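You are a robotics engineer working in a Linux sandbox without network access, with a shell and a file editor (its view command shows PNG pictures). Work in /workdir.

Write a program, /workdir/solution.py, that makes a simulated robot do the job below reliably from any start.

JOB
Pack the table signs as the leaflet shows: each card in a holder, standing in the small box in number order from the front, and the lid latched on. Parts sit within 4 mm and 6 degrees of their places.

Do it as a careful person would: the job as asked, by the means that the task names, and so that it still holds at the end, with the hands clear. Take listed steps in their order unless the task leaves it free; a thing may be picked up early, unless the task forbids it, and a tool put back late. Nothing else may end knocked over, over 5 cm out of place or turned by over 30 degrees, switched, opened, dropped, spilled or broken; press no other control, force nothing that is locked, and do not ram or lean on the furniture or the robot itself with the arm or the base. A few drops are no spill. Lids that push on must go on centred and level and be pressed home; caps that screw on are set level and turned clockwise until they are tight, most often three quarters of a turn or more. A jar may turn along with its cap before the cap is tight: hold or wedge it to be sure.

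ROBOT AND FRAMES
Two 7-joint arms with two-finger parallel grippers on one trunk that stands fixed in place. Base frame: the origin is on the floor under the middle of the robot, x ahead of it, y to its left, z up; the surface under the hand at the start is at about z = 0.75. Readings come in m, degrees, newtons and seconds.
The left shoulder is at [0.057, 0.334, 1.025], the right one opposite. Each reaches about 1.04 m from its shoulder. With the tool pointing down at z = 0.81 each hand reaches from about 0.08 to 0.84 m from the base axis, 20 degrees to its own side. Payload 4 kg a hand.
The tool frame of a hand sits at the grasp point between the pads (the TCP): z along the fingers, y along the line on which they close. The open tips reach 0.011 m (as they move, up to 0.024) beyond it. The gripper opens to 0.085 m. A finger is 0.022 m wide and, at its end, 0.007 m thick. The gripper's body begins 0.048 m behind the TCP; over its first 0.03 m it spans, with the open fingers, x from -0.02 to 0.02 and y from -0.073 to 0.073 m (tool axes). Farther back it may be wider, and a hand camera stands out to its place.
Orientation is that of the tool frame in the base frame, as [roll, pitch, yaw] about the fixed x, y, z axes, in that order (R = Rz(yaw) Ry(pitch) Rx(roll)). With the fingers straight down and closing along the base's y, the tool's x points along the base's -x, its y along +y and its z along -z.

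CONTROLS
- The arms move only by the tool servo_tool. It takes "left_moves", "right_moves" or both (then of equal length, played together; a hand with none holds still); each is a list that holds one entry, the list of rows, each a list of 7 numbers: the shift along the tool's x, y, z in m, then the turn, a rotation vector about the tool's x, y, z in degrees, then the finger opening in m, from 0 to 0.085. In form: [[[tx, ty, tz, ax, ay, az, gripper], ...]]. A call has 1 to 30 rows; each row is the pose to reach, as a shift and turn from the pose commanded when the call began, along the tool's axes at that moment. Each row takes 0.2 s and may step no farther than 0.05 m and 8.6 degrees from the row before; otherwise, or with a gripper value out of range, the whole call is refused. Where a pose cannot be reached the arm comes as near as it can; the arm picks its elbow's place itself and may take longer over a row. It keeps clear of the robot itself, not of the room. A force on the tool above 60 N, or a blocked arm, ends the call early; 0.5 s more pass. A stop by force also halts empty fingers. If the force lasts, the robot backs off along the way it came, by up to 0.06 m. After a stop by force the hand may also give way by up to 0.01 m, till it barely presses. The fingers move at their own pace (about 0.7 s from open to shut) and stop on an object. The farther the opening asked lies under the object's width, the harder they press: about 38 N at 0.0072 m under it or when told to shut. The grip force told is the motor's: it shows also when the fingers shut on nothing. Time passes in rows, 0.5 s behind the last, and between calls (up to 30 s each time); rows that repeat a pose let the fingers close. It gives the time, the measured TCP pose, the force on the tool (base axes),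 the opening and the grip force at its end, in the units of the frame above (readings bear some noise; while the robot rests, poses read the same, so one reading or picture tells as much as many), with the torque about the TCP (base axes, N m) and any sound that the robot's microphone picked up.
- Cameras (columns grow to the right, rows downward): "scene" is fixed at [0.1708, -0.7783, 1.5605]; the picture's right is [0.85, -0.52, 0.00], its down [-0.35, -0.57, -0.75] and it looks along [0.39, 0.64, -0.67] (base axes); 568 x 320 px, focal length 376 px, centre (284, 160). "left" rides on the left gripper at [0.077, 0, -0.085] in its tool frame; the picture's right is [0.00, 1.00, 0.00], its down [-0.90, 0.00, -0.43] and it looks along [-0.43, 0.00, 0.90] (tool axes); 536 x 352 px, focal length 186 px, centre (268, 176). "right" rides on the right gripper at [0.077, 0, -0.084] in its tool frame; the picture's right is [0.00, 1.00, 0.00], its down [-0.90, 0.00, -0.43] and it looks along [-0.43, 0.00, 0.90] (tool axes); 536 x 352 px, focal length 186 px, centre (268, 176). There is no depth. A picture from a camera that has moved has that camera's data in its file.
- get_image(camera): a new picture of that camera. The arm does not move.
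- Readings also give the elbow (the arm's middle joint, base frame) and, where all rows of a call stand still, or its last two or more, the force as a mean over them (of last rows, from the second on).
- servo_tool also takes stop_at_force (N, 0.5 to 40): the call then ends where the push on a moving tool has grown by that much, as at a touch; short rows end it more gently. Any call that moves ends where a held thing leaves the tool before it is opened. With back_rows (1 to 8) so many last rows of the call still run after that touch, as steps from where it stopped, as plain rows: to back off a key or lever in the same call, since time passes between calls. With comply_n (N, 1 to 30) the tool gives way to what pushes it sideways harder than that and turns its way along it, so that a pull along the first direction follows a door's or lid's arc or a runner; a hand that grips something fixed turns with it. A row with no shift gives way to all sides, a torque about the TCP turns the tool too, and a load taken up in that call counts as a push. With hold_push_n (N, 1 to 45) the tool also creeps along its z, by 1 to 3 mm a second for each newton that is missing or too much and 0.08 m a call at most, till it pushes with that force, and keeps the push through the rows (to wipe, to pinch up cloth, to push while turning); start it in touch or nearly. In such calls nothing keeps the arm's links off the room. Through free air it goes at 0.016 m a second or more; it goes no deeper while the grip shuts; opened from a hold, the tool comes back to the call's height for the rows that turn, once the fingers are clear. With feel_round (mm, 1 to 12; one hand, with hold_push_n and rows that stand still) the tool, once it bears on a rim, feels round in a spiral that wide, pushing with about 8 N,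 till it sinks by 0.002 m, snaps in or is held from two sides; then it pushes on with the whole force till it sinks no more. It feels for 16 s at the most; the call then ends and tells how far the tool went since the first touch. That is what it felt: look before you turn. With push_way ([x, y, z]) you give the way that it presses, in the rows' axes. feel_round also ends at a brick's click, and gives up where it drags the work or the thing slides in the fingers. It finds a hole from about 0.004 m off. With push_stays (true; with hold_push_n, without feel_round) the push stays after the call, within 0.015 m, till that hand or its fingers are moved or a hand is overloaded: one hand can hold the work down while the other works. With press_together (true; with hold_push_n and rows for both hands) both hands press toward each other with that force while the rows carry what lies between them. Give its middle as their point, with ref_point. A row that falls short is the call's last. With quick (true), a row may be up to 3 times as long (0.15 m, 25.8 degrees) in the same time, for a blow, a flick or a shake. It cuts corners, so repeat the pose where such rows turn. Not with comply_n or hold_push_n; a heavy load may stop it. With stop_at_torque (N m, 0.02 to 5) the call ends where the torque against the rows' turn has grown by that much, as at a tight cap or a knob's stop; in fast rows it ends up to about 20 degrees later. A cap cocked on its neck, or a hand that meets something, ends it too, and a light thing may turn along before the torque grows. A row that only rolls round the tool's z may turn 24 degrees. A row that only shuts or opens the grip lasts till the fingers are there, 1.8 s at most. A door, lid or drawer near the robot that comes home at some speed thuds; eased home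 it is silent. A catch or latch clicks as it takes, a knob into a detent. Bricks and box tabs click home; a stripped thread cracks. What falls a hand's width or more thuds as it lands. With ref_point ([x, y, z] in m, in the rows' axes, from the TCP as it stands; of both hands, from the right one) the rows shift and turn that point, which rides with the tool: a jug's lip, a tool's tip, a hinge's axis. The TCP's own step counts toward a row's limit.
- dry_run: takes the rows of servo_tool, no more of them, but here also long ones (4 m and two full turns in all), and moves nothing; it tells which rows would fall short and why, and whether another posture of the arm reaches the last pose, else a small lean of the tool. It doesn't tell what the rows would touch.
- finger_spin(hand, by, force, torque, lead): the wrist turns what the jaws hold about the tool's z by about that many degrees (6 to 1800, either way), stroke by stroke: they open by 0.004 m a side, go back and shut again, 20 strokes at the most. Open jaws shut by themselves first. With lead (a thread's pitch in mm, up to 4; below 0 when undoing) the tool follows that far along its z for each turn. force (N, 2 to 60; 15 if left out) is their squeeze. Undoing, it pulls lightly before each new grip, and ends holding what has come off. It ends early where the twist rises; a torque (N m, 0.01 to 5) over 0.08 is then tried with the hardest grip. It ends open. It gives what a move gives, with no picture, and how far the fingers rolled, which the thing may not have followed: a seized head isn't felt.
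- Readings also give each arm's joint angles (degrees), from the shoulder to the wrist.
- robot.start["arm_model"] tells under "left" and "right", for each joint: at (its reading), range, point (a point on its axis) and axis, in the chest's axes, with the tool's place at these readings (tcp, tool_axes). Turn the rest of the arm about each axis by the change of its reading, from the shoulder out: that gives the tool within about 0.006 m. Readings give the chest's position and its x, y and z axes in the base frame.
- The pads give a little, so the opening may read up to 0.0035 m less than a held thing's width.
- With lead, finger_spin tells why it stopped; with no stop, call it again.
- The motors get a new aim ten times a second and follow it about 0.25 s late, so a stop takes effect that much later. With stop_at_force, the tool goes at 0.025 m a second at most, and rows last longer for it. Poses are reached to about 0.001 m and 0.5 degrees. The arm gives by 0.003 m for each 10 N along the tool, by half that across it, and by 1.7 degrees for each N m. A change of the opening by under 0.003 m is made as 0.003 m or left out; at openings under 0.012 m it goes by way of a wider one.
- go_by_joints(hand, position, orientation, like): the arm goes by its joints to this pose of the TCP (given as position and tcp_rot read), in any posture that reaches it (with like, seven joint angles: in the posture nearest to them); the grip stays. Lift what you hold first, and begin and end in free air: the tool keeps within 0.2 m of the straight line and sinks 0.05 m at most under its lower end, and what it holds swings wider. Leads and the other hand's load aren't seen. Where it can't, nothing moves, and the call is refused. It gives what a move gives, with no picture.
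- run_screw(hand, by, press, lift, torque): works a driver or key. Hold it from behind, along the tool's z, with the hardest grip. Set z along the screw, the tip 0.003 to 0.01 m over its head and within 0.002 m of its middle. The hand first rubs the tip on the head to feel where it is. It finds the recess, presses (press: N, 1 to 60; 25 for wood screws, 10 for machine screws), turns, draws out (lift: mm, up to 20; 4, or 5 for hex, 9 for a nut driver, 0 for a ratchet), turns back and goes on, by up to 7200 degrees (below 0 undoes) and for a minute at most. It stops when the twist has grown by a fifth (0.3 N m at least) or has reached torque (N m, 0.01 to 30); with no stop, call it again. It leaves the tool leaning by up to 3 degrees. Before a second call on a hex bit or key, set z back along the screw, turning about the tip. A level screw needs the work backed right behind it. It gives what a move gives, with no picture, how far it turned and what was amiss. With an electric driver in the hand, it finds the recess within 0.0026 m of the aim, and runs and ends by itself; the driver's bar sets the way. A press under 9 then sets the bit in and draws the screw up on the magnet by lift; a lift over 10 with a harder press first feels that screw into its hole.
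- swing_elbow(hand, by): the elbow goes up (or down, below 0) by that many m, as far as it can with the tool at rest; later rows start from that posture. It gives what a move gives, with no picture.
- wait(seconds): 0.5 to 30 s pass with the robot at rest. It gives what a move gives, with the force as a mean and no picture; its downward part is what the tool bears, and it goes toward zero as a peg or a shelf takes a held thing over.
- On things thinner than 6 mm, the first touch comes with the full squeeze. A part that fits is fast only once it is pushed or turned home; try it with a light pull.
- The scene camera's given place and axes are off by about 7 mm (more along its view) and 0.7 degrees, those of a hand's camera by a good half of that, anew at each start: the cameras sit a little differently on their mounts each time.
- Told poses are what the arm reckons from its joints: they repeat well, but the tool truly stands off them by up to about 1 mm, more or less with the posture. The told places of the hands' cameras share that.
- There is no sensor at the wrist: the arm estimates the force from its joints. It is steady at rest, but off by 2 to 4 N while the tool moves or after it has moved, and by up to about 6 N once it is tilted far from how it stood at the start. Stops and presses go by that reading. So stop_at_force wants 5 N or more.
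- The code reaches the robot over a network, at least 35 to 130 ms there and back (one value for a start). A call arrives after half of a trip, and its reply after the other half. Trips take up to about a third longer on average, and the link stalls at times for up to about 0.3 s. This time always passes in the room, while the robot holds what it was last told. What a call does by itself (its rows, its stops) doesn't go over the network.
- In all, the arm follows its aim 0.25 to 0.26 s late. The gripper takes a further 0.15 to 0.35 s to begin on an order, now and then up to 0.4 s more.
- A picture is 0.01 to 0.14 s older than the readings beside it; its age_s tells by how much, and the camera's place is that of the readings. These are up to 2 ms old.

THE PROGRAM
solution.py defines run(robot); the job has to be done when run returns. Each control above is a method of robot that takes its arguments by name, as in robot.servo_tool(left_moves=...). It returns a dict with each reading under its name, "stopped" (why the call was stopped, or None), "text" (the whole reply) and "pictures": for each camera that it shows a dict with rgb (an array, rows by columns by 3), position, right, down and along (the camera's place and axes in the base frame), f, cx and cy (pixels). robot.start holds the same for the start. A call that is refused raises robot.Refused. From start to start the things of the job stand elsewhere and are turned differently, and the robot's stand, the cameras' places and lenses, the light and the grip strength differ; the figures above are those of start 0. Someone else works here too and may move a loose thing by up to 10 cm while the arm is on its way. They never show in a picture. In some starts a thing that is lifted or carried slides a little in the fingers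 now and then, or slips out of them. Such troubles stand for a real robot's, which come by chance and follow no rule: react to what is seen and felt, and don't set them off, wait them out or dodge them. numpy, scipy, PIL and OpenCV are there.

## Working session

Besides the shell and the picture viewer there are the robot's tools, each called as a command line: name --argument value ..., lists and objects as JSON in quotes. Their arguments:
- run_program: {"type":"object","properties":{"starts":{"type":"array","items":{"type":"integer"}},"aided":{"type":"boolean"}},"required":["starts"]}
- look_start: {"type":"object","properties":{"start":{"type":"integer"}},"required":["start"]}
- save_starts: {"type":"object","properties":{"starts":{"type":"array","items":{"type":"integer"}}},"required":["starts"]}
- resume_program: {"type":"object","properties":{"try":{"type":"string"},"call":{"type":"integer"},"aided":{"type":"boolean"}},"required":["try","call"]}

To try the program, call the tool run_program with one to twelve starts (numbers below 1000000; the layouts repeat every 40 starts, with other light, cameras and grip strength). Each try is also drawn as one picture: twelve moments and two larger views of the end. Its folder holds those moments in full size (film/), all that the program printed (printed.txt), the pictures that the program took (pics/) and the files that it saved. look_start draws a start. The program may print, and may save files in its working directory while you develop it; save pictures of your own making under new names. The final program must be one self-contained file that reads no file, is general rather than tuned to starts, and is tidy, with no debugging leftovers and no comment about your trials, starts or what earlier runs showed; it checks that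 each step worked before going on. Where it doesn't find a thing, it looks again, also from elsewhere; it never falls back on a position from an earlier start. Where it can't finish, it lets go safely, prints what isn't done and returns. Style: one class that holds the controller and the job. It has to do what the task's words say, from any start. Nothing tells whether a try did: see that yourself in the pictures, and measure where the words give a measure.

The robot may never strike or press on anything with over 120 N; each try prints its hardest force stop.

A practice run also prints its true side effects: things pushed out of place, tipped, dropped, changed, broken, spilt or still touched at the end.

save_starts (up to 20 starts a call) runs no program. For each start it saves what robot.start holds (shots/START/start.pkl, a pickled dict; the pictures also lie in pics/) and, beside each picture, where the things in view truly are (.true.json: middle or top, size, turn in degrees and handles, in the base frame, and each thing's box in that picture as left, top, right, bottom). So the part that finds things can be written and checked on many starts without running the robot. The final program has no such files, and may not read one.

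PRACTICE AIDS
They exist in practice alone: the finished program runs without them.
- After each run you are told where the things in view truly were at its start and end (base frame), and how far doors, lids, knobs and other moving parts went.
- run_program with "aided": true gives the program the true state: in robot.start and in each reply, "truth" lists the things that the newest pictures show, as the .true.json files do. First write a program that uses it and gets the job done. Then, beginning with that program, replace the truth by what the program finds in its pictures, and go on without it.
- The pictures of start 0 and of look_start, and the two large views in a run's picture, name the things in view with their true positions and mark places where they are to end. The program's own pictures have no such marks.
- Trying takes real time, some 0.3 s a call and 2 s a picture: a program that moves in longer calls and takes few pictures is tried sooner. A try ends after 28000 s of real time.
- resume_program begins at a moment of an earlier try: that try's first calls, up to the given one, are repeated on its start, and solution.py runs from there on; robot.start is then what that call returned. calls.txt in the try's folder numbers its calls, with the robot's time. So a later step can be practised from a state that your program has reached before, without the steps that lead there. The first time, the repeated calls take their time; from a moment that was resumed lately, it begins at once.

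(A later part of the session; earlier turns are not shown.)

```bash
cd /workdir && sed -n 330,760p src/main.py
```

```text
        steps = steps[norm((steps - steps[0])[:, :3], axis=1) > 20]
    return poses


def search(views, model, middle, span, turns, kind="pale", count=3):
    """Fits from all over a level rectangle (half sizes span), turned by up to turns degrees."""
    grid = np.meshgrid(np.arange(-span[0], span[0], 6), np.arange(-span[1], span[1], 6), np.arange(-turns, turns, 5))
    x, y, yaw = (axis.ravel() for axis in grid)
    poses = sift(views, model, middle, np.c_[x, y, np.zeros((len(x), 3)), yaw], kind, count)
    return [refine(views, model, pose, (9, 9, 0, 0, 0, 6), kind, samples=500) for pose in poses]


def search_askew(views, model, middle, span, turns, heading=0, kind="pale"):
    """Fits of a thing that is turned about all three axes, with its middle and its lowest point within span."""
    points = model[:, 0, :3]
    corners = points[ConvexHull(points, qhull_options="QJ").vertices]
    rotation = Rotation.from_euler("xyz", random.uniform(-1, 1, (1000000, 3)) * turns + (0, 0, heading), degrees=True)
    place = random.uniform(-1, 1, (len(rotation), 3)) * span - rotation.apply(corners.mean(0)) * (1, 1, 0)
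    place[:, 2] -= (rotation.as_matrix()[:, 2].astype(np.float32) @ corners.T).min(1)
    poses = sift(views, model, middle, np.c_[place, rotation.as_rotvec(degrees=True)], kind, 6)
    poses = [refine(views, model, pose, (25, 7, 7, 12, 6, 6), kind)[0] for pose in poses]
    return [refine(views, model, pose, (8, 4, 8, 6, 5, 3), kind, rounds=20) for pose in poses]


def locate(views, model, guess, least, name, kind="pale", fine=(3, 3, 4, 0, 0, 1.5)):
    """The pose of a thing that should stand about at guess."""
    rough, _ = refine(views, model, guess, (25, 25, 0, 0, 0, 8), kind, samples=4000)
    pose, quality = refine(views, model, rough, fine, kind)
    require(quality > least, f"the {name} is not where it was seen")
    return pose


def calibrate(rgb):
    """Where a hand's camera truly sits in the tool frame, from its picture of the open fingers."""
    nominal = shift(76.8, 0, -84.6) @ turn("xyz", (-25.5, 0, 90))
    views = [view_of(rgb, nominal, np.ones(rgb.shape[:2], np.float32))]
    rough, _ = refine(views, FINGERS, np.eye(4), (13, 13, 13, 0, 0, 0), samples=20000, rounds=4)
    fingers, _ = refine(views, FINGERS, rough, (2, 2, 2, 1.2, 1.2, 1.2), rounds=18, prior=0.01)
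    return inv(fingers) @ nominal


def latch_angle(view, box, hand):
    """How far the black latch on that hand's side stands open, by its silhouette."""
    bright = view.rgb.max(2)
    dark = cv2.resize(np.clip(2.2 - 4 * bright / np.percentile(bright, 75), -1, 1), None, fx=3, fy=3)
    hinge = box @ turn("z", 90 - 90 * SIDE[hand]) @ shift(0, 107.5, 74)

    def darkness(angle):
        return dark[outline(inv(hinge @ turn("x", -angle)) @ view.camera, LATCH_CORNERS, dark.shape, 3) > 0].sum()

    return max(range(-6, 168, 2), key=darkness)


def require(condition, trouble):
    if not condition:
        raise RuntimeError(trouble)


class Packer:
    """The controller and the job. A step that goes wrong raises RuntimeError and is tried again after a new look."""

    def __init__(self, robot):
        self.robot = robot
        self.state = dict(robot.start)
        self.mount = {hand: calibrate(robot.start["pictures"][hand]["rgb"]) for hand in SIDE}
        self.aim = {hand: self.pose(hand) for hand in SIDE}
        self.opening = dict.fromkeys(SIDE, OPEN)
        self.held = {}  # for a hand that holds something, that thing's pose in the tool frame
        self.origin = {}  # and where that thing was taken
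        self.clicks = 0
        self.attempt = 0  # at the present step
        self.headroom = 0  # extra height while something that has fallen may stick up
        self.viewpoints = cycle(VIEWPOINTS)
        self.overview = []
        self.inspection = {}  # views into the box since the hands last moved
        self.box = None
        self.covered = False  # whether the lid is known to sit on the box
        self.edge = None  # the table's front edge, x pointing onto the table
        self.holders = []
        self.cards = {}  # the cards that stand in the rack
        self.slots = {}  # the holders that stand in their bays, in the box's frame
        self.latches = {}  # how far the latch on each hand's side stands open

    # Readings and motion

    def note(self, reply):
        self.state.update(reply)
        self.clicks += reply["text"].count("click")
        return reply

    def pose(self, hand):
        return shift(*np.multiply(self.state[hand + "_position"], 1000)) @ turn("xyz", self.state[hand + "_tcp_rot"])

    def gap(self, hand):
        return self.state[hand + "_finger_gap"] * 1000

    def force(self, hand):
        return np.array(self.state[hand + "_force"])

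    def look(self, hand):
        """A picture taken with the hand at rest."""
        for _ in range(3):
            before = self.pose(hand)
            rgb = self.note(self.robot.get_image(camera=hand))["pictures"][hand]["rgb"]
            if norm(offset(self.pose(hand), before) * (1, 1, 1, 3, 3, 3)) < 0.8:
                break
        clear = finger_mask(self.mount[hand], self.gap(hand), rgb.shape[:2])
        return view_of(rgb, self.pose(hand) @ self.mount[hand], clear)

    def path(self, hand, poses, step):
        """Poses, one for each row, that lead from the hand's aim through the given ones."""
        rows = [self.aim[hand]]
        for pose in poses:
            start, end = attitude(rows[-1]), attitude(pose)
            count = int(max(norm((end - start)[:3]) / step, norm((end - start)[3:]) / 6)) + 1
            for count in range(count, 4 * count + 4):
                leg = [within_reach(hand, from_attitude(values)) for values in np.linspace(start, end, count + 1)[1:]]
                if max(map(apart, rows[-1:] + leg, leg)) < 48:
                    break
            rows += leg
        return rows[1:]

    def play(self, paths, pressing=False, **options):
        """Runs hands through paths of equal length; False if a touch that was to be expected ended them."""
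        for row in range(0, max(map(len, paths.values())), 30):
            moves = {}
            for hand, poses in paths.items():
                steps = np.array([offset(pose, self.aim[hand]) for pose in poses[row:row + 30]])
                rows = np.c_[steps[:, :3] / 1000, steps[:, 3:], np.full(len(steps), self.opening[hand] / 1000)]
                moves[hand + "_moves"] = [rows.tolist()]
            self.inspection = {}
            stopped = self.note(self.robot.servo_tool(**moves, **options))["stopped"]
            for hand, poses in paths.items():
                self.settle(hand, poses[row:row + 30][-1], stopped, pressing)
            for hand in list(self.held):
                if self.gap(hand) < 0.6:
                    del self.held[hand]
                    raise RuntimeError(f"the {hand} hand lost what it held")
            if stopped:
                require(pressing or "stop_at_force" in options, stopped)
                return False
        return True

    def settle(self, hand, goal, stopped, pressing):
        """Keeps track of the pose commanded, from which the next call's rows count."""
        if not (stopped or pressing) and apart(self.pose(hand), goal) > 3:
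            self.note(self.robot.wait(seconds=0.5))
        miss = offset(self.pose(hand), goal)
        pressing = pressing or norm(self.force(hand)) > 10
        share = 1.0 if stopped else 0.0 if pressing else 1.0 if norm(miss[:3]) > 3 else 0.3
        self.aim[hand] = goal @ nudges([miss * share])[0]
        require(stopped or pressing or norm(miss[:3]) < 20, f"the {hand} arm fell short")

    def move(self, hand, *poses, step=40, **options):
        return self.play({hand: self.path(hand, poses, step)}, **options)

    def fingers(self, hand, opening):
        self.opening[hand] = opening
        self.play({hand: [self.aim[hand]]}, pressing=True)

    def rise(self, hand, height):
        if self.aim[hand][2, 3] < height - 10:
            self.move(hand, shift(z=height - self.aim[hand][2, 3]) @ self.aim[hand], step=30)

    def travel(self, hand, pose, opening=OPEN):
        """Goes up, across and down to pose, or as near to it as the hand reaches."""
        height = CLEAR + self.headroom + 20 * (hand in self.held)
        self.rise(hand, height - 15)
        swing, lift, *_, wrist, _ = self.state[hand + "_joint angles"]
        if abs(swing) > 110 or lift < -3 or wrist < -45:
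            self.home(hand)
        if hand not in self.held:
            self.opening[hand] = opening
        self.move(hand, *(shift(z=max(0, height - end[2, 3])) @ end for end in (self.aim[hand], pose)), pose)

    def home(self, hand):
        """Brings the arm into the posture from which it works; a wrist that is bent backward is straightened first."""
        self.rise(hand, 1040)
        postures = [((615, 250, 1190), 66, [8, 0, 0, 114, 0, 0, 0]), ((420, 420, 1120), 0, [-14, 5, 0, 85, 0, 90, 14])]
        for (x, y, z), lean, joints in postures[self.state[hand + "_joint angles"][5] > 0:]:
            with suppress(self.robot.Refused):
                self.note(self.robot.go_by_joints(hand=hand, position=[x / 1000, y / 1000 * SIDE[hand], z / 1000],
                                                  orientation=[180, -lean, 0], like=joints))
        self.aim[hand] = self.pose(hand)

    def park(self, hand):
        pose = shift(440, 490 * SIDE[hand], 1010) @ tool(-30 * SIDE[hand], 10)
        if apart(self.aim[hand], pose) > 5:
            self.travel(hand, pose)

    def grasp(self, hand, thing, width):
        """Shuts the fingers on a thing of this width that stands at this pose."""
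        self.fingers(hand, 0)
        if abs(self.gap(hand) - width) > 0.6 + 0.1 * width:
            self.fingers(hand, width + 12)
            self.move(hand, self.aim[hand] @ shift(z=-40), step=15)
            raise RuntimeError(f"the {hand} hand did not get a proper grip")
        self.origin[hand] = thing
        self.held[hand] = inv(self.pose(hand)) @ thing
        self.held[hand][1, 3] *= abs(self.held[hand][1, 1]) < 0.5  # the fingers centre what they hold upright

    def carried(self, hand):
        return self.pose(hand) @ self.held[hand]

    def release(self, hand, opening, back):
        del self.held[hand]
        self.fingers(hand, opening)
        self.move(hand, self.aim[hand] @ shift(z=-back), step=15)

    def approach(self, hand, *poses, step=12):
        """Goes on gently; on a touch it backs off and the step has failed."""
        start = self.aim[hand]
        if not self.move(hand, *poses, step=step, stop_at_force=10):
            self.move(hand, start, step=15)
            raise RuntimeError(f"something is in the way of the {hand} hand")

    def carry(self, hand, *poses, step=30, **options):
        """Moves the held thing through these poses."""
        return self.move(hand, *(pose @ inv(self.held[hand]) for pose in poses), step=step, **options)

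    def set_down(self, hand, place):
        """Lowers the held thing till it touches; tells how far over its place it then should be."""
        self.carry(hand, shift(z=-10) @ place, step=5, stop_at_force=6)
        return (self.carried(hand) - place)[2, 3]

    def put_back(self, hand):
        """Lowers the held thing where it was taken, till it touches, and leaves it there."""
        place = self.origin[hand]
        self.park(OTHER[hand])
        self.travel(hand, shift(z=40) @ place @ inv(self.held[hand]))
        self.set_down(hand, shift(z=TABLE - place[2, 3]) @ place)
        self.release(hand, self.gap(hand) + 12, 40)

    def seat(self, hand, place):
        """Sets the held thing into a snug place, feeling round if it lands on an edge; True if it went in."""
        height = self.set_down(hand, place)
        if not 7 < height < 19:
            return height <= 7
        self.move(hand, shift(z=4) @ self.aim[hand])
        self.play({hand: [self.aim[hand]] * 3}, pressing=True, hold_push_n=8, feel_round=6,
                  push_way=(-self.aim[hand][2, :3]).tolist())
        self.aim[hand] = self.pose(hand)
        return (self.carried(hand) - place)[2, 3] < height - 6

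    # Looking

    def survey(self):
        """Looks over the whole table with both hands, from other places each time, and finds the things."""
        hands = sorted(SIDE, key=lambda hand: SIDE[hand] * self.aim[hand][1, 3])
        views = []
        for (x, y, z, heading, lean), hand in product(next(self.viewpoints), hands):
            self.travel(hand, shift(x, y * SIDE[hand], z) @ tool(heading * SIDE[hand], lean))
            views.append(self.look(hand))
        box, quality = best(search(views, BOX, shift(620, -150, TABLE), (250, 280), 45))
        if quality < 0.35:
            box, quality = best(search(views, SHUT_BOX, shift(620, -150, TABLE), (250, 280), 45) + [(box, quality)])
        if quality > 0.3:
            self.box = box
        require(self.box is not None, "the box is not to be seen")
        self.edge, quality = refine(views, EDGE, shift(450, 0, TABLE), (170, 0, 0, 0, 0, 3), "bright", samples=4000)
        require(quality > 0.4, "the table's edge is not to be seen")
        for colour in BAYS:
            card, quality = best(search(views, CARD_TOP, shift(620, 260, TABLE + 6), (270, 220), 50, colour))
            if quality > 0.27:
                self.cards[colour] = card
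        self.overview = views
        self.holders = []
        if self.missing():
            self.find_holders()

    def missing(self):
        """How many holders are not accounted for."""
        return max(0, len(BAYS) - len(self.slots) - len(self.held) - len(self.holders))

    def unexplained(self, views):
        """The views without the edges of the box and of the holders that are known."""
        views = [without(view, np.r_[BOX, RIBS], [self.box]) for view in views]
        return [without(view, np.r_[HOLDER, HOLDER_SIDE], self.holders + self.seated()) for view in views]

    def add_holders(self, views, candidates):
        """Takes note of the best candidates (model, pose, least quality), one after the other."""
        def has_room(holder):
            gaps = [inv(other) @ holder @ (0, 0, 31, 1) for other in self.holders + self.seated()]
            return all(abs(x) > 130 or np.hypot(y, z - 31) > 22 for x, y, z, _ in gaps)

        while self.missing():
            rest = self.unexplained(views)
            margins = [(match(rest, model, pose) - least, pose) for model, pose, least in candidates if has_room(pose)]
            margin, holder = max(margins, key=first, default=(0, None))
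            if margin <= 0:
                break
            self.holders.append(holder)

    def find_holders(self):
        """Finds the holders that stand on the table, then those in the bays, and last any that have fallen."""
        fits = search(self.overview, HOLDER_OUTLINE, shift(700, 50, TABLE), (350, 400), 90, count=24)
        standing = [pose for pose, _ in fits if apart(pose, self.box) > 115]
        self.add_holders(self.overview, [(HOLDER_OUTLINE, pose, 0.42) for pose in standing])
        self.headroom = 45 * bool(self.missing())
        if self.missing() and not self.held:
            self.check_bays()
        if self.missing() and not self.held:
            views = self.overview + self.inspect("right")
            self.add_holders(views, [(HOLDER_OUTLINE, pose, 0.32) for pose in standing] + self.fallen_holders(views))
        self.headroom = 45 * bool(self.missing() or any(map(self.leans, self.holders)))

    def fallen_holders(self, views):
        views, side = self.unexplained(views), placed(HOLDER_SIDE, TOPPLED)
        leaning, lying = [], search(views, side, self.lane(), (250, 250), 180)
        for middle, span in ((self.box @ shift(z=14), (80, 60, 11)), (self.lane() @ shift(z=5), (130, 130, 6))):
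            leaning += search_askew(views, HOLDER_OUTLINE, middle, span, (55, 70, 35), 90)
            lying += search_askew(views, side, middle, span, (45, 75, 180))
        return ([(HOLDER_OUTLINE, pose, 0.36) for pose, _ in leaning]
                + [(HOLDER_SIDE, pose @ TOPPLED, 0.46) for pose, _ in lying])

    def leans(self, holder):
        """Whether a holder rests on something other than the table."""
        return (holder @ (0, 0, 31, 1))[2] > TABLE + 35 or apart(holder, self.box) < 115

    def find_box(self, views):
        self.box = locate(views, BOX, level(self.box, TABLE), 0.42, "box")

    def inspect(self, hand):
        """Two views into the box from above."""
        if (hand, self.headroom) not in self.inspection:
            self.park(OTHER[hand])
            rear, front = (self.box @ shift(x, y * SIDE[hand], 155 + self.headroom) @ tool(-90 * SIDE[hand], 22)
                           for x, y in ((35, 15), (-35, 35)))
            self.travel(hand, rear)
            views = [self.look(hand)]
            self.move(hand, front)
            views.append(self.look(hand))
            self.inspection[hand, self.headroom] = views
        return self.inspection[hand, self.headroom]

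    def seated(self):
        return [self.box @ slot for slot in self.slots.values()]

    def obstacles(self):
        blocks = list(product(self.cards.values(), ((71, 3, 70), (72, 18, 16))))
        for side in (self.box, self.box @ turn("z", 180)):
            blocks += [(side @ shift(97, 0), (7, 98, 95)), (side @ shift(0, 91), (104, 7, 95)),
                       (side @ shift(0, 115), (45, 17, 80))]
        for holder in self.holders + self.seated():
            blocks += [(holder @ shift(z=31), (74, 5, 31)), (holder @ shift(z=2), (74, 18, 3))]
        return blocks

    def lane(self):
        """The middle of the free strip of table between the box and the rack."""
        left = min([card[1, 3] - 35 for card in self.cards.values()] + [self.box[1, 3] + 350])
        return shift(self.edge[0, 3] + 160, (self.box[1, 3] + 130 + left) / 2, TABLE)

    def free_spot(self, hand, grip):
        """A place in the lane, if there is one, for a holder that is held so; best where the right hand gets at it."""
        by_foot, squarely = abs(grip[2, 1]) > 0.5, abs(grip[1, 2]) > 0.97
        stance = TIPPED if squarely else TOPPLED if by_foot else np.eye(4)
        blocks, lane, spots = self.obstacles(), self.lane(), []
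        for x, y, end in product(range(-105, 151, 15), range(-45, 46, 15), (-90, 90)):
            spot = lane @ shift(x, y) @ turn("z", yaw_of(self.box) + end) @ stance
            if strain(hand, spot @ grip) < np.inf and reaches(hand, shift(z=40) @ spot @ grip):
                room = min(clearance(HOLDER_BALLS, blocks, spot), clearance(gripper_balls(16), blocks, spot @ grip))
                far = max(0, norm(stretch("right", level(spot, TABLE) @ tool(90, 20))) - 660)
                twist = abs(attitude(spot @ grip)[5] - attitude(self.aim[hand])[5])
                if room > 0:
                    spots.append((20 * max(0, 20 - room) + 2 * far + 2 * twist + apart(spot, lane), spot))
        return min(spots, key=first, default=(0, None))[1]

    def plan_rescue(self, thing, grips, width):
        """Ways (hand, grip, tool) to take a thing that lies askew, best first; the tool rolls where room is short."""
        blocks, balls, plans = self.obstacles(), gripper_balls(width + 14), []
        for hand, (cost, grip), roll in product(SIDE, grips, range(-30, 31, 10)):
            around = thing @ grip @ shift(z=14) @ turn("x", roll) @ shift(z=-14)
            way = [around @ shift(z=-back) for back in range(0, 61, 10)] + [shift(z=110) @ around]
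            cost += strain(hand, around) + abs(roll)
            if cost < np.inf and reaches(hand, *way):
                room = min(clearance(balls, blocks, *way), clearance(gripper_balls(width), blocks, around))
                if room > -8:
                    plans.append((cost + 6 * max(0, 6 - room), hand, grip, around))
        return [plan[1:] for plan in sorted(plans, key=first)]

    def rescue(self, thing, plan, width, model, kind="pale", aside=0):
        hand, grip, around = plan
        self.park(OTHER[hand])
        self.travel(hand, around @ shift(z=-70))
        _, quality = refine([self.look(hand)], model, thing, (4, 4, 3, 2, 2, 2), kind)
        require(quality > 0.25, "what has fallen is not where it was seen")
        self.fingers(hand, width + 14)
        self.approach(hand, around @ shift(z=-45), around)
        self.grasp(hand, around @ inv(grip), width)
        self.move(hand, *(shift(0, aside, z) @ self.aim[hand] for z in (20, 110)), step=15)

    # Holders

    def bay(self, colour):
        return self.box @ shift(BAYS[colour], 0, 4) @ turn("z", 90)

    def bay_entry(self, colour):
        """How a holder is held in its bay: in the outer bays it leans inward, so the hand clears the rim."""
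        lean = -10 * np.sign(BAYS[colour]) * (abs(BAYS[colour]) > 41)
        return self.bay(colour) @ shift(z=18 * np.sin(np.radians(abs(lean)))) @ turn("x", lean)

    def reaches_bay(self, hand, colour, grip):
        entry = self.bay_entry(colour) @ grip
        return hand == "right" and grip[2, 2] < -0.9 and reaches(hand, entry, shift(z=100) @ entry)

    @staticmethod
    def holder_way(holder, grip, roll):
        """The tool round a holder's top, and the holder tipped by roll on its foot's edge to meet that tool."""
        top, edge = shift(z=62), shift(y=-18 * np.sign(roll))
        around = holder @ top @ turn("x", roll) @ shift(y=-roll / 5) @ inv(top) @ grip
        return around, holder @ edge @ turn("x", roll) @ inv(edge)

    def plan_holder(self, holder, colour):
        """The hand, the holder's frame for it, the grip and the roll that take a holder with least ado."""
        blocks, plans = self.obstacles(), []
        for hand, roll, lean, along in product(SIDE, range(0, 37, 6), (0, 9, 18, 25), (0, -25, 25)):
            outward = holder[:2, 3] - (60, 330 * SIDE[hand])
            heading = np.degrees(np.arctan2(outward[1], outward[0])) - 25 * SIDE[hand]
            thing = facing(holder, np.clip(heading, -60, 60))
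            roll *= np.sign(thing[:2, 1] @ outward)
            grip = pinch(41, lean, along)
            around, tipped = self.holder_way(thing, grip, roll)
            if reaches(hand, around, shift(z=15) @ tipped @ grip):
                room = clearance(gripper_balls(36), blocks, around, tipped @ grip)
                cost = abs(roll) + 0.1 * lean + 0.25 * abs(along) + max(0, 12 - room)
                if room > 3:
                    plans.append((cost + 20 * (not self.reaches_bay(hand, colour, grip)), hand, thing, grip, roll))
        return plans and min(plans, key=first)[1:]

    def take_holder(self, colour):
        """Takes the handiest holder: first one that leans on something, last one that lies flat."""
```

```bash
cd /workdir && sed -n 760,1250p src/main.py
```

```text
        """Takes the handiest holder: first one that leans on something, last one that lies flat."""
        holders = sorted(self.holders, key=lambda holder: (
            not self.leans(holder), holder[2, 2] < 0.5, apart(holder, self.lane())))
        for holder in holders:
            self.holders = [other for other in holders if other is not holder]
            plan = holder[2, 2] > 0.999 and self.plan_holder(holder, colour)
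            if plan:
                return self.lift_holder(*plan)
            grips, width, model = self.holder_grips(holder)
            for plan in self.plan_rescue(holder, grips, width):
                if self.free_spot(*plan[:2]) is not None:
                    aside = np.clip((self.lane() - holder)[1, 3], -35, 35) * (apart(holder, self.box) > 140)
                    self.rescue(holder, plan, width, model, aside=aside)
                    return self.put_aside(plan[0])
        raise RuntimeError("no holder is to be seen that a hand can get at")

    @staticmethod
    def holder_grips(holder):
        """Grips with their costs, the width and the model: by the top if it leans, by the foot if it is on its side."""
        top, foot = [], []
        for end, lean, along in product((0, 180), range(0, 46, 15), range(-60, 61, 15)):
            cost, end = lean + abs(along) / 10, turn("z", end)
            top += [(cost, end @ pinch(43, lean, along)), (cost + 10, end @ pinch(50, lean, along))]
            foot += [(cost, shift(0, 7, 2.5) @ turn("x", -90) @ end @ pinch(lean / 6, lean, along))]
        return (foot, 5, HOLDER_SIDE) if holder[2, 1] > holder[2, 2] else (top, 7.2, HOLDER_OUTLINE)

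    def lift_holder(self, hand, guess, grip, roll):
        self.park(OTHER[hand])
        self.travel(hand, self.holder_way(guess, grip, roll)[0] @ shift(z=-70))
        holder = locate([self.look(hand)], HOLDER, guess, 0.4, "holder", fine=(3, 3, 0, 0, 0, 1.5))
        require(apart(holder, guess) < 12, "the holder has been moved")
        around, tipped = self.holder_way(holder, grip, roll)
        self.fingers(hand, 30 + abs(roll) / 4)
        self.approach(hand, around @ shift(z=-35), around)
        again, quality = refine([self.look(hand)], HOLDER, holder, (25, 6, 0, 0, 0, 3))
        require(quality > 0.4 and apart(again, holder) < 4, "the holder has been moved")
        if roll:
            self.move(hand, tipped @ grip, step=6)
        self.grasp(hand, tipped, 7.2)
        self.carry(hand, shift(z=15) @ tipped)
        self.glide(hand)

    def glide(self, hand):
        """Carries the held holder just over the table toward a free spot, as far as the way is free."""
        held, blocks = self.held[hand], self.obstacles()
        place = self.free_spot(hand, inv(held))

        def free(pose):
            return min(clearance(HOLDER_BALLS, blocks, pose @ held), clearance(gripper_balls(8), blocks, pose)) > 4

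        way = place is not None and list(takewhile(free, self.path(hand, [shift(z=18) @ place @ inv(held)], 15)))
        if way:
            self.move(hand, way[-1], step=30)

    def put_aside(self, hand):
        """Stands the held holder on the table, from where it can be taken anew."""
        place = self.free_spot(hand, inv(self.held[hand]))
        require(place is not None, "there is no room to put the holder down")
        if apart(self.carried(hand), place) > 40:
            self.travel(hand, shift(z=30) @ place @ inv(self.held[hand]))
        require(self.set_down(hand, place) < 28, "something lies where the holder was to stand")
        self.move(hand, shift(z=2) @ self.aim[hand])
        self.release(hand, self.gap(hand) + 8, 40)

    def enter_bay(self, hand, colour):
        """Lowers the held holder into its bay; False if this grip won't do for that."""
        grip = inv(self.held[hand])
        if not self.reaches_bay(hand, colour, grip):
            return False
        self.travel(hand, shift(z=120) @ self.bay_entry(colour) @ grip)
        view = self.look(hand)
        self.find_box([view])
        _, in_place = refine([view], HOLDER, self.carried(hand), (1.5, 0.5, 1.5, 0, 1, 0))
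        if in_place < 0.33 or not self.reaches_bay(hand, colour, grip):
            return False
        entry = self.bay_entry(colour)
        self.carry(hand, shift(z=115) @ entry)
        return self.seat(hand, entry)

    def fill_bay(self, colour):
        if not self.held and self.missing():
            self.survey()
        if not self.held:
            self.take_holder(colour)
        for hand in list(self.held):
            self.park(OTHER[hand])
            if self.enter_bay(hand, colour):
                self.release(hand, 16, 25)
            else:
                self.put_aside(hand)

    def check_bays(self):
        views = self.inspect("right")
        self.find_box(views)
        for colour in BAYS:
            holder, quality = refine(views, HOLDER, self.bay(colour), (4, 4, 0, 0, 0, 2.5))
            if quality > 0.27:
                along = offset(holder, self.bay(colour))[0]
                self.slots[colour] = inv(self.box) @ holder @ shift(-along if abs(along) > 2.8 else 0)

    def bay_filled(self, colour):
        self.check_bays()
        return colour in self.slots

    # Cards

    def mouth(self, hand, colour):
        """The frame of a card whose foot is just at the mouth of its holder."""
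        return facing(self.box @ self.slots[colour], yaw_of(self.box) - 90 * SIDE[hand]) @ shift(z=62)

    def reaches_mouth(self, hand, colour, grip):
        high = (grip @ (0, 0, TIP, 1))[2] > 38
        return high and reaches(hand, *(shift(z=z) @ self.mouth(hand, colour) @ grip for z in (-35, 50)))

    def showing(self, hand):
        """Where a hand shows its card, and the pose from which the other hand looks at the card's face."""
        card = shift(np.clip(self.box[0, 3], 540, 620), self.box[1, 3] + 215, 865) @ turn("z", -15 * SIDE[hand])
        return card, card @ shift(0, -135 * SIDE[hand], 50) @ tool(90 * SIDE[hand], 58)

    def see_flat(self, hand, colour, guess):
        self.travel(hand, shift(*guess[:2, 3], 900) @ tool(-45 * SIDE[hand], 20))
        views = [self.look(hand)]
        fits = search(views, CARD_FLAT, shift(*guess[:2, 3], TABLE), (110, 110), 180, colour, count=12)
        flat, quality = best(refine(views, CARD_FLAT, fit, (3, 60, 0, 0, 0, 2), colour) for fit, _ in fits)
        require(quality > 0.5, f"the {colour} card is not where it was seen")
        return flat

    def rub(self, hand, opening, poses, height=0):
        """Presses the fingertips on a card that lies up to height over the first pose and takes it along."""
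        self.park(OTHER[hand])
        self.travel(hand, shift(z=35 + height) @ poses[0], opening)
        self.move(hand, shift(z=-10) @ poses[0], step=5, stop_at_force=6)
        require(self.aim[hand][2, 3] - poses[0][2, 3] < 8 + height, f"something is in the way of the {hand} hand")
        press = {"pressing": True, "hold_push_n": 10, "push_way": (-self.aim[hand][2, :3]).tolist()}
        self.play({hand: [self.aim[hand]] * 3}, **press)
        self.aim[hand] = self.pose(hand)
        rise = self.aim[hand][2, 3] - poses[0][2, 3]
        self.move(hand, *(shift(z=rise) @ pose for pose in poses[1:]), step=5 if height else 15, **press)
        self.aim[hand] = self.pose(hand)
        self.move(hand, shift(z=25) @ self.aim[hand], step=15)

    def drag_card(self, start, end, height=0):
        """Slides a card by pressing on it at start, where it lies at this height."""
        blocks, plans = self.obstacles(), []
        for hand, heading, lean in product(SIDE, (-90, -45, 0), (0,) if height else (0, 20, 35)):
            press = tool(heading * SIDE[hand], lean) @ shift(z=-TIP)
            ends = [shift(*place[:2, 3], TABLE + 2 + lean / 6) @ press for place in (start, end)]
            if reaches(hand, *ends):
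                room = clearance(gripper_balls(0), blocks, *(shift(z=height) @ pose for pose in ends))
                plans.append((max(0, 15 - room) + 0.1 * lean, hand, ends))
        require(plans, "no hand can get at the flat card")
        _, hand, ends = min(plans, key=first)
        self.rub(hand, 0, ends, height)
        return hand

    def turn_card(self, flat, twist):
        """A flat card turns with two fingertips only while it slides, so they go round in small circles."""
        hand = min(SIDE, key=lambda hand: abs(norm(stretch(hand, flat @ tool())) - 500))
        press = facing(flat, -20 * SIDE[hand] - twist / 2) @ shift(z=12.5) @ tool()
        laps = np.ceil(abs(twist) / 22)
        self.rub(hand, OPEN, [shift(18 * np.cos(2 * np.pi * laps * share) - 18, 18 * np.sin(2 * np.pi * laps * share))
                              @ press @ turn("z", -twist * share) for share in np.linspace(0, 1, int(8 * laps) + 1)])
        return hand

    @staticmethod
    def edge_grip(card):
        """The tool round the near end of a flat card's header, rolled up so that the hand clears the table."""
        return card @ shift(-48, 0, 59) @ turn("x", -30 * card[2, 1]) @ pinch(-10, 0)

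    def plan_edge(self, flat):
        """The hand, and where a flat card has to lie for it with one end over the table's edge."""
        blocks, plans = self.obstacles() + [(self.edge @ shift(300, 0, -50), (300, 900, 50))], []
        for hand, y, skew in product(SIDE, range(-90, 91, 15), range(-15, 16, 5)):
            goal = self.edge @ shift(15, self.lane()[1, 3] + y) @ turn("z", skew - 90 * SIDE[hand])
            around = self.edge_grip(facing(goal @ LYING, 0))
            if reaches(hand, around, around @ shift(z=-45)):
                room = clearance(gripper_balls(34), blocks, around, around @ shift(z=-45))
                twist = abs(offset(goal, flat)[5])
                plans.append((30 * max(0, 10 - room) + 0.3 * abs(y) + abs(skew) + 0.5 * twist, hand, goal))
        require(plans, "no hand can get at the table's edge")
        return min(plans, key=first)[1:]

    def take_flat_card(self, colour, flat):
        """Slides a fallen card part way over the table's edge and takes it there by its faces."""
        taker, goal = self.plan_edge(flat)
        hand = "left" if flat[1, 3] > 0 else "right"
        self.park(OTHER[hand])
        for _ in range(10):
            flat = self.see_flat(hand, colour, flat)
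            twist = offset(goal, flat)[5]
            if abs(twist) > 12 and apart(flat, self.lane()) > 35:
                hand, flat = self.drag_card(flat, self.lane()), self.lane()
            elif abs(twist) > 12:
                hand = self.turn_card(flat, np.clip(1.15 * twist, -66, 66))
            elif apart(flat, goal) > 15 or abs(flat[0, 3] - goal[0, 3]) > 4:
                hand, flat = self.drag_card(shift(35) @ flat, shift(35) @ goal), goal
            else:
                break
        else:
            raise RuntimeError(f"the {colour} card does not get to the table's edge")
        self.park(OTHER[taker])
        card = facing(flat @ LYING, 0)
        around = self.edge_grip(card)
        self.travel(taker, around @ shift(z=-45), opening=34)
        self.approach(taker, around)
        self.fingers(taker, 0)
        self.move(taker, shift(z=50) @ around, step=10)
        self.grasp(taker, self.pose(taker) @ inv(pinch(48, 0, -48)), 1.6)
        self.home(taker)

    def find_card(self, colour):
        """The best fit of a card that has fallen on or against something, at the rack or at the box."""
        views, fits = self.overview + self.inspect("right"), []
        for middle, span, turns in ((self.lane() @ shift(0, 90, 11), (140, 210, 11), (180, 15, 45)),
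                                    (self.box @ shift(z=50), (90, 110, 46), (180, 15, 90))):
            fits += search_askew(views, CARD_FACE, middle, span, turns, kind=colour)
        return best(fits)

    def take_askew_card(self, colour, card):
        """Pinches a steep card by its upper edge; one that lies flatter is slid down onto the table first."""
        upright = card if card[2, 2] > 0 else card @ shift(z=70) @ turn("x", 180)
        grips = [(cost, turn("z", end) @ pinch(*grip)) for end in (0, 180) for cost, *grip in CARD_GRIPS]
        plans = upright[2, 2] > 0.6 and self.plan_rescue(upright, grips, 1.6)
        if not plans:
            way = np.sign((self.lane() - card)[1, 3])
            rim = [card @ shift(x, 0, z) for x, z in ((0, 5), (0, 65), (-65, 35), (65, 35))]
            start = max(rim, key=lambda point: point[2, 3] - way * point[1, 3])
            self.drag_card(start, shift(y=65 * way) @ start, start[2, 3] - TABLE + 6)
            return self.take_flat_card(colour, shift(y=100 * way) @ start)
        hand, grip, _ = plans[0]
        self.rescue(upright, plans[0], 1.6, CARD_TOP, colour)
        self.held[hand] = self.held[hand] @ turn("z", 180 * (grip[0, 0] < 0))
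        if upright is not card:
            place = self.lane() @ turn("z", -90 * SIDE[hand]) @ turn("x", 20)
            self.travel(hand, shift(z=30) @ place @ inv(self.held[hand]))
            self.set_down(hand, place)
            self.release(hand, 14, 40)
            self.take_flat_card(colour, self.lane())

    def take_card(self, colour):
        flat, quality = best(search(self.overview, CARD_FLAT, shift(620, 100, TABLE), (330, 400), 180, colour))
        if quality > 0.45:
            self.cards.pop(colour, None)
            return self.take_flat_card(colour, flat)
        guess = self.cards.get(colour)
        if guess is None or self.attempt:
            card, quality = self.find_card(colour)
            if quality > 0.28 and (guess is None or quality > match(self.overview, CARD_FACE, guess, colour) + 0.2):
                self.cards.pop(colour, None)
                return self.take_askew_card(colour, card)
        require(guess is not None, f"the {colour} card is not to be seen")
        self.park("right")
        direct = [pinch(47, lean, -0.75 * lean) for lean in (10, 20, 30, 40)]
        grips = [grip for grip in direct if self.reaches_mouth("left", colour, grip)]
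        grips += [pinch(47, lean, lean - 70) for lean in (40, 30, 20, 10)]  # these leave room for the other hand
        grip = next((grip for grip in grips if reaches("left", guess @ grip, guess @ grip @ shift(z=-40))), None)
        require(grip is not None, f"the {colour} card is out of reach")
        self.travel("left", guess @ grip @ shift(z=-70))
        card = locate([self.look("left")], CARD_TOP, guess, 0.25, colour + " card", colour, (3, 3, 0, 0, 0, 1.5))
        require(apart(card, guess) < 14, f"the {colour} card has been moved")
        self.fingers("left", 14)
        self.move("left", card @ grip @ shift(z=-45))
        again, quality = refine([self.look("left")], CARD_TOP, card, (25, 6, 0, 0, 0, 3), colour)
        require(quality > 0.25 and apart(again, card) < 5, f"the {colour} card has been moved")
        self.approach("left", card @ grip)
        self.grasp("left", card, 1.6)
        del self.cards[colour]
        self.carry("left", card @ shift(z=25), card @ shift(z=110), step=20)

    def measure_card(self, hand, colour):
        """The other hand looks at how the card sits in the fingers."""
        card, witness = self.showing(hand)
        self.travel(hand, card @ inv(self.held[hand]))
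        self.travel(OTHER[hand], self.carried(hand) @ inv(card) @ witness)
        views, guess, pads = [self.look(OTHER[hand])], self.carried(hand), self.pose(hand) @ shift(z=14)
        card = inv(pads) @ guess
        slid, _ = refine(views, placed(CARD_FACE, card), pads, (18, 0, 18, 0, 45, 0), colour, samples=15000)
        seen, quality = refine(views, CARD_FACE, slid @ card, (4, 4, 4, 0, 3, 0), colour)
        require(quality > 0.45, f"the {colour} card is not to be seen in the hand")
        self.held[hand] = self.held[hand] @ nudges([offset(seen, guess) * (1, 0, 1, 0, 1, 0)])[0]

    def hand_over(self, giver):
        taker = OTHER[giver]
        self.park(taker)
        card = shift(np.clip(self.box[0, 3] - 50, 520, 600), self.box[1, 3] + 215, 865) @ turn("z", -90 * SIDE[giver])
        self.carry(giver, card)
        grip = card @ turn("z", 180) @ pinch(50, 44, -42)
        self.travel(taker, grip @ shift(z=-60), opening=20)
        self.approach(taker, grip)
        self.grasp(taker, self.carried(giver) @ turn("z", 180), 1.6)
        self.origin[taker] = self.origin[giver]
        self.release(giver, 20, 32)
        self.park(giver)

    def insert_card(self, colour):
        if not self.held:
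            self.take_card(colour)
        for _ in range(3):
            hand = next(iter(self.held))
            self.measure_card(hand, colour)
            if self.reaches_mouth(hand, colour, inv(self.held[hand])):
                break
            self.hand_over(hand)
        else:
            raise RuntimeError(f"no hand reaches the holder for the {colour} card")
        self.park(OTHER[hand])
        self.carry(hand, shift(z=50) @ self.mouth(hand, colour))
        self.find_box([self.look(hand)])
        self.carry(hand, shift(z=44) @ self.mouth(hand, colour), shift(z=14) @ self.mouth(hand, colour), step=15)
        self.find_box([self.look(hand)])
        mouth = self.mouth(hand, colour)
        self.carry(hand, shift(z=10) @ mouth, shift(z=-36) @ mouth, step=4, stop_at_force=6)
        if offset(self.carried(hand), mouth)[2] < -25:
            self.release(hand, 14, 50)
        else:
            print(f"The {colour} card met the edge of its holder.")
            self.carry(hand, shift(z=50) @ mouth, step=15)

    def card_seated(self, colour):
        views = self.inspect(min(SIDE, key=lambda hand: apart(self.aim[hand], self.box)))
        self.find_box(views)
        seat = self.box @ self.slots[colour] @ shift(z=4)
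        card, quality = refine(views, CARD_TOP, seat, (6, 4, 20, 0, 8, 2), colour)
        return quality > 0.35 and offset(card, seat)[2] < 6

    # Lid and latches

    def beside(self, hand, y, z):
        """The shut fingers on their side of the box, pointing in and down, with their tips at y and z."""
        return self.box @ shift(0, y * SIDE[hand], z) @ tool(-90 * SIDE[hand], 50) @ shift(-11, 0, -TIP)

    @staticmethod
    def under_latch(angle, radius):
        """Where fingertips (y, z) carry a latch that stands open by angle."""
        angle = np.radians(angle + 8.3)
        return 102.1 + radius * np.sin(angle), 69.5 + radius * np.cos(angle)

    def see_latch(self, hand):
        self.travel(hand, self.beside(hand, 185, 115), opening=0)
        view = self.look(hand)
        box = locate([view], SHUT_BOX if self.covered else BOX, self.box, 0.3, "box", fine=(3, 3, 0, 0, 0, 1.5))
        require(apart(box, self.box) < 10, "the box has been moved")
        self.latches[hand] = latch_angle(view, self.box, hand)
        return self.latches[hand]

    def latch_raised(self, hand):
        self.find_box(self.inspect(hand))
        return 36 < self.see_latch(hand) < 100

    def set_latch(self, hand):
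        """Brings a latch to where it is clear of the lid and can be pushed shut."""
        if self.latches[hand] >= 100:
            return self.raise_latch(hand)
        inside, outside = (self.box @ shift(0, y * SIDE[hand], 98) @ tool(-90 * SIDE[hand]) @ shift(z=-TIP)
                           for y in (70, 118))
        self.travel(hand, shift(z=25) @ inside, opening=0)
        self.approach(hand, inside, outside, step=5)

    def raise_latch(self, hand):
        """Swings a hanging latch up on the fingertips."""
        start = self.beside(hand, *self.under_latch(158, 28))
        self.move(hand, shift(z=-12) @ start @ shift(z=-45), shift(z=-12) @ start, step=12, stop_at_force=12)
        arc = [self.beside(hand, *self.under_latch(angle, np.interp(angle, (110, 145), (29.5, 28))))
               for angle in range(158, 70, -4)]
        self.play({hand: [shift(z=-8) @ start, shift(z=-4) @ start] + arc}, pressing=True)
        self.move(hand, shift(z=-4) @ arc[-1] @ shift(z=-12), self.beside(hand, 185, 115), step=12)

    def lid_seat(self):
        return self.box @ SEAT

    def take_lid(self):
        guess, quality = best(search(self.overview, LID, shift(600, -380, TABLE), (250, 300), 90))
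        require(quality > 0.45, "the lid is not to be seen")
        guess = facing(guess, 30)
        over = shift(z=45) @ self.lid_seat()
        lean = next((lean for lean in (0, 8, 16) if reaches("right", over @ pinch(11, lean))), 24)
        grip = pinch(11 + lean / 6, lean)
        self.travel("right", shift(z=110) @ guess @ grip)
        lid = locate([self.look("right")], LID, guess, 0.5, "lid")
        require(apart(lid, guess) < 15, "the lid has been moved")
        self.fingers("right", 40)
        self.approach("right", shift(z=45) @ lid @ grip, lid @ grip, step=15)
        self.grasp("right", lid, 15.6)
        aside = shift(-30, -25) @ lid
        self.carry("right", shift(z=12) @ lid, shift(z=25) @ aside, shift(z=135) @ aside, step=20)
        self.carry("right", shift(*aside[:2, 3], TABLE + 135) @ turn("z", yaw_of(self.lid_seat())))

    def put_lid_on(self):
        self.park("left")
        if not self.held:
            self.take_lid()
        self.carry("right", shift(z=45) @ self.lid_seat())
        view, guess = self.look("right"), self.carried("right")
        self.find_box([view])
        lid, quality = refine([view], LID, guess, (12, 2, 12, 0, 8, 1), samples=4000)
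        require(quality > 0.45, "the lid is not to be seen in the hand")
        slid = offset(lid, guess) * (1, 0, 1, 0, 1, 0)
        self.held["right"] = self.held["right"] @ nudges([slid * (np.abs(slid) > (5, 0, 2, 0, 2, 0))])[0]
        self.carry("right", shift(z=35) @ self.lid_seat())
        self.seat("right", self.lid_seat())
        self.release("right", 40, 45)

    def lid_seated(self):
        """A lid that lies level at the height of its seat is in it, and so shows where the box stands."""
        views = self.inspect("right")
        rough, _ = refine(views, LID, level(self.lid_seat(), TABLE + 83), (25, 25, 0, 0, 0, 8), samples=4000)
        lid, quality = refine(views, LID, rough, (6, 6, 16, 6, 6, 2), samples=5000)
        self.covered = (min(quality, match(views, HANDLE, lid)) > 0.44
                        and abs(lid[2, 3] - TABLE - 82) < 5 and lid[2, 2] > np.cos(np.radians(3)))
        if self.covered:
            self.box = level(lid @ inv(SEAT), TABLE)
        return self.covered

    def latches_shut(self):
        require(self.lid_seated(), "the lid does not sit on the box")
        return max(self.see_latch(hand) for hand in ("right", "left")) < 10

    def shut_latches(self):
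        """Both hands push at once, so that the box stays where it is."""
        def both(points):
            return self.play({hand: [self.beside(hand, *point) for point in points] for hand in SIDE}, pressing=True)

        for hand in SIDE:
            if self.latches[hand] >= 100:
                self.raise_latch(hand)
        both([(170, 90), (155, 72), (140, 60), (130, 54), (130, 54)])
        both([self.under_latch(angle, 29.5) for angle in range(105, 40, -5)]
             + [(122, 88.5), (120, 90), (118, 91.5), (116, 92.5)])
        rest = {hand: self.force(hand) for hand in SIDE}
        self.clicks = 0
        for y in range(114, 80, -2):
            if not both([(y + 1, 94), (y, 94)]) or self.clicks >= 2:
                break
            if max(norm(self.force(hand) - rest[hand]) for hand in SIDE) > 46:
                break
        self.play({hand: [shift(*self.box[:2, 1] * SIDE[hand] * back) @ self.aim[hand] for back in range(4, 41, 4)]
                   for hand in SIDE}, pressing=True)

    # The job

    def persist(self, done, act, *what):
        """Acts until the check passes; a new attempt begins with a new look over the table."""
        lost = not self.overview
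        for self.attempt in range(ATTEMPTS):
            try:
                if lost:
                    self.survey()
                if not self.held and done(*what):
                    return True
                act(*what)
                if not self.held and done(*what):
                    return True
                lost = not self.held
            except (RuntimeError, self.robot.Refused) as trouble:
                print(f"Trouble: {trouble}.")
                lost = True
        return False

    def steps(self):
        for colour in ("blue", "red", "yellow", "green"):
            yield f"the holder for the {colour} card is not in its bay", self.bay_filled, self.fill_bay, colour
        for colour in BAYS:
            yield f"the {colour} card is not in its holder", self.card_seated, self.insert_card, colour
        for hand in SIDE:
            yield f"the {hand} latch is not raised", self.latch_raised, self.set_latch, hand
        yield "the lid is not on", self.lid_seated, self.put_lid_on
        yield "the lid is not latched", self.latches_shut, self.shut_latches

    def run(self):
        for hand in SIDE:
            self.home(hand)
        for missing, *step in self.steps():
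            if not self.persist(*step):
                print(f"Not done: {missing}, nor is what comes after that.")
                break
        else:
            print("The signs are packed and the lid is latched.")
        for finish, hand in [(self.put_back, hand) for hand in self.held] + [(self.park, hand) for hand in SIDE]:
            try:
                finish(hand)
            except (RuntimeError, self.robot.Refused) as trouble:
                print(f"Trouble: {trouble}.")


def run(robot):
    Packer(robot).run()
```

```bash
cd /workdir && ls | head -80 | tr '\n' ' ' && cat p/fk.py && cat src/dev.py && cat mk.sh
```

```text
dev ed.py lay.py lay2.py mk.sh mont.py p pics rot.py rs.py runs shots sn.py solution.py src start0 up.py v from h import *
d=pickle.load(open('/workdir/shots/0/start.pkl','rb'))
def fk(hand,q):
    m=d['arm_model'][hand]; T=np.eye(4)
    for at,p,ax,a in zip(m['at'],m['point'],m['axis'],q):
        p=np.multiply(p,1000); T=T@shift(*p)@nudges([(0,0,0,*np.multiply(ax,a-at))])[0]@shift(*-p)
    E=np.eye(4); E[:3,:3]=np.array(m['tool_axes']).T; E[:3,3]=np.multiply(m['tcp'],1000)
    return shift(z=1025)@T@E
def dev(hand,a,b):
    P=np.array([fk(hand,q)[:3,3] for q in np.linspace(a,b,21)]); u=P[-1]-P[0]
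    t=np.clip((P-P[0])@u/(u@u),0,1); return round(norm(P-P[0]-t[:,None]*u,axis=1).max()), round(min(P[0,2],P[-1,2])-P[:,2].min())
if __name__=='__main__':
    home=[-18,8,-4,84,0,88,14]
    for mid in ([-14,5,0,85,0,0,14],[-14,15,0,100,0,0,14],[-14,25,0,115,0,0,14],[0,25,0,115,0,0,0]):
      print(mid,attitude(fk('right',mid)),'to home',dev('right',mid,home))
      for q in ([54,39,-25,95,-75,-62,23],[-66,28,-91,102,-139,-61,146],[-16,80,-117,88,-100,-118,175],[-18,78,-91,133,-48,-42,26],[4,61,-79,70,-121,-91,124],[-19,18,-69,106,-125,-53,105],[-49,72,-85,133,-112,-15,103]):
        print('   ',q,attitude(fk('right',q)),'home',dev('right',q,home),'mid',dev('right',q,mid))


# ---- development only
import pickle, sys
np.set_printoptions(precision=1, suppress=True, linewidth=170)
LOG = open("log.txt", "w", buffering=1)
JOINTS = open("joints.txt", "w", buffering=1)
def caller(skip=("look", "note", "play", "move", "carry", "travel", "fingers", "<listcomp>", "<genexpr>", "locate", "inspect", "find_box", "refine", "logged", "settle", "missed", "both", "rise", "check_bays", "path")):
    f = sys._getframe(2)
    while f.f_code.co_name in skip: f = f.f_back
    return f.f_code.co_name
def as_frame(t): return shift(t["centre"][0] * 1000, t["centre"][1] * 1000, t["foot_top_z"][0] * 1000) @ turn("z", t["yaw"])
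plain_refine = refine
def logged(views, model, pose, spread, kind="pale", **kw):
    fit, q = plain_refine(views, model, pose, spread, kind, **kw)
    if sys._getframe(1).f_code.co_name in ("search", "calibrate", "search_askew", "<listcomp>", "<genexpr>") or tuple(spread[:2]) == (25, 25): return fit, q
    name = next((k for k, v in globals().items() if v is model and k.isupper()), "?")
    key = {"BOX": "small clear", "LID": "lid with", "HOLDER": "holder", "HOLDER_SIDE": "holder", "HOLDER_OUTLINE": "holder", "SHUT_BOX": "small clear"}.get(name, kind + " table")
    if name == "HOLDER" and q < 0.15: return fit, q
    ts = [t for t in getattr(views[-1], "truth", None) or [] if key in t["name"]]
    s = f"{getattr(views[-1], 'number', 0):3d} {caller():13s} {name:9s} {kind:6s} q {q:.2f} step {offset(fit, pose)}"
    if ts:
        mid = fit @ shift(z={"BOX": 47, "SHUT_BOX": 47, "LID": 19, "HOLDER": 31, "HOLDER_SIDE": 31, "HOLDER_OUTLINE": 31}.get(name, 35))
        t = min(ts, key=lambda t: norm(np.multiply(t["centre"], 1000) - mid[:3, 3]))
        s += f" err {mid[:3, :3].T @ (mid[:3, 3] - np.multiply(t['centre'], 1000))} yaw {(yaw_of(fit) - t['yaw'] + 45) % 90 - 45:.1f} tilt {t['tilt']}"
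    print(s, file=LOG)
    return fit, q
refine = logged
plain_latch = latch_angle
def latch_angle(view, box, hand):
    a = plain_latch(view, box, hand)
    print(f"{view.number:3d} latch {hand} {a} true", [t.get("now") for t in view.truth or [] if hand + " latch" in t["name"]], file=LOG)
    return a
class Dev(Packer):
    def __init__(self, robot):
        self.count = self.calls = 0
        if "RESUME" in globals():
            global calibrate
            calibrate = lambda hand: np.array(RESUME["mount"][hand])
            robot.start["pictures"] = {h: {"rgb": h} for h in SIDE}
            super().__init__(robot)
            self.calls = RESUME["call"]
            self.box = np.array(RESUME["box"])
            self.slots = {k: np.array(v) for k, v in RESUME["slots"].items()}; self.origin = {h: shift(560, 60, TABLE) for h in SIDE}
            self.cards = {k: np.array(v) for k, v in RESUME["cards"].items()}
            self.held = {k: np.array(v) for k, v in RESUME["held"].items() if 0.6 < self.gap(k) < 17}
            self.opening = {h: 0 if h in self.held else min(OPEN, max(0, self.gap(h))) for h in SIDE}
            return
        super().__init__(robot)
        for hand in SIDE: cv2.imwrite(f"v_000_{hand}.png", robot.start["pictures"][hand]["rgb"][..., ::-1])
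    def note(self, reply):
        self.calls += 1
        print(self.calls, caller(), *[np.round(reply[h + "_joint angles"]).astype(int) for h in SIDE if h + "_joint angles" in reply], file=JOINTS)
        heard = [l for l in reply["text"].split("\n") if l.startswith("heard")]
        if heard or reply.get("stopped"): print(f"    call {self.calls} t {reply['time_s']} {caller()} {heard} {(reply.get('stopped') or '')[:70]}", file=LOG)
        if any("thud" in l for l in heard): print("  thud", caller(), "call", self.calls)
        return super().note(reply)
    def settle(self, hand, goal, stopped, pressing):
        try: super().settle(hand, goal, stopped, pressing)
        finally: self.missed(hand, goal, stopped, pressing)
    def missed(self, hand, goal, stopped, pressing):
        miss = offset(self.pose(hand), goal)
        if not (stopped or pressing) and caller() != "rub" and norm(miss[:3]) > 3: print("  MISS", caller(), hand, miss, attitude(goal), np.round(self.state[hand + "_joint angles"]), "call", self.calls)
    def set_down(self, hand, place):
        height = super().set_down(hand, place)
        print("    set down", offset(self.pose(hand) @ self.held[hand], place), file=LOG)
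        if height > 7: print("  high touch", caller(), round(height, 1), "call", self.calls)
        return height
    def look(self, hand):
        view = super().look(hand)
        self.count += 1
        tag = caller()
        view.truth, view.number = self.state.get("truth"), self.count
        cv2.imwrite(f"v_{self.count:03d}_{tag}.png", view.rgb[..., ::-1].astype(np.uint8))
        pickle.dump(dict(hand=hand, tag=tag, call=self.calls, truth=view.truth, mount=self.mount[hand], box=self.box, slots=dict(self.slots), poses={h: self.pose(h) for h in SIDE}, gaps={h: self.gap(h) for h in SIDE}, held=dict(self.held)), open(f"v_{self.count:03d}_{tag}.pkl", "wb"))
        return view
    def survey(self):
        print(f"SURVEY call {self.calls} t {self.state['time_s']} picture {self.count + 1}", file=LOG)
        if self.calls > 5: print(f"  (call {self.calls}, picture {self.count})")
        super().survey()
    def rescue(self, thing, plan, *a, **k):
        print("  rescue", (inv(self.box) @ thing @ (0, 0, 31, 1))[:3], Rotation.from_matrix(thing[:3, :3]).as_euler("xyz", degrees=True), plan[0], attitude(plan[2]), "call", self.calls, "picture", self.count)
        super().rescue(thing, plan, *a, **k)
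    def find_card(self, colour):
        card, q = super().find_card(colour)
        rel = lambda p: (inv(self.box) @ p)[:3].round().astype(int).tolist()
        ts = [t for v in self.overview + self.inspect("right") for t in v.truth or [] if colour + " table" in t["name"]]
        print(f"  askew {q:.2f}", rel(card @ (0, 0, 35, 1)), round(np.degrees(np.arccos(card[2, 2]))), "true", [(rel(np.r_[np.multiply(t["centre"], 1000), 1]), t["tilt"]) for t in ts[-1:]], "call", self.calls, "picture", self.count)
        return card, q
    def fingers(self, hand, opening):
        super().fingers(hand, opening)
        if opening == 0: print("    shut", hand, round(self.gap(hand), 1), "call", self.calls, file=LOG)
    def see_flat(self, hand, colour, guess):
        flat = super().see_flat(hand, colour, guess)
        print("  flat", hand, flat[:2, 3], round(yaw_of(flat)), "call", self.calls, "picture", self.count)
        return flat
    def plan_edge(self, flat):
        hand, goal = super().plan_edge(flat)
        print("  edge", self.edge[0, 3].round(), "lane", self.lane()[:2, 3], hand, goal[:2, 3], round(yaw_of(goal)))
        return hand, goal
def run(robot):
    d = globals().get('X', Dev)(robot)
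    try: d.run()
    except KeyboardInterrupt: pass
    print("t", d.state["time_s"], "calls", d.calls, "pictures", d.count)
cd /workdir; cat src/main.py src/dev.py $@ > solution.py; (cd /tmp; python -c "import sys; sys.path.insert(0,'/workdir'); import solution") && echo built; date
```

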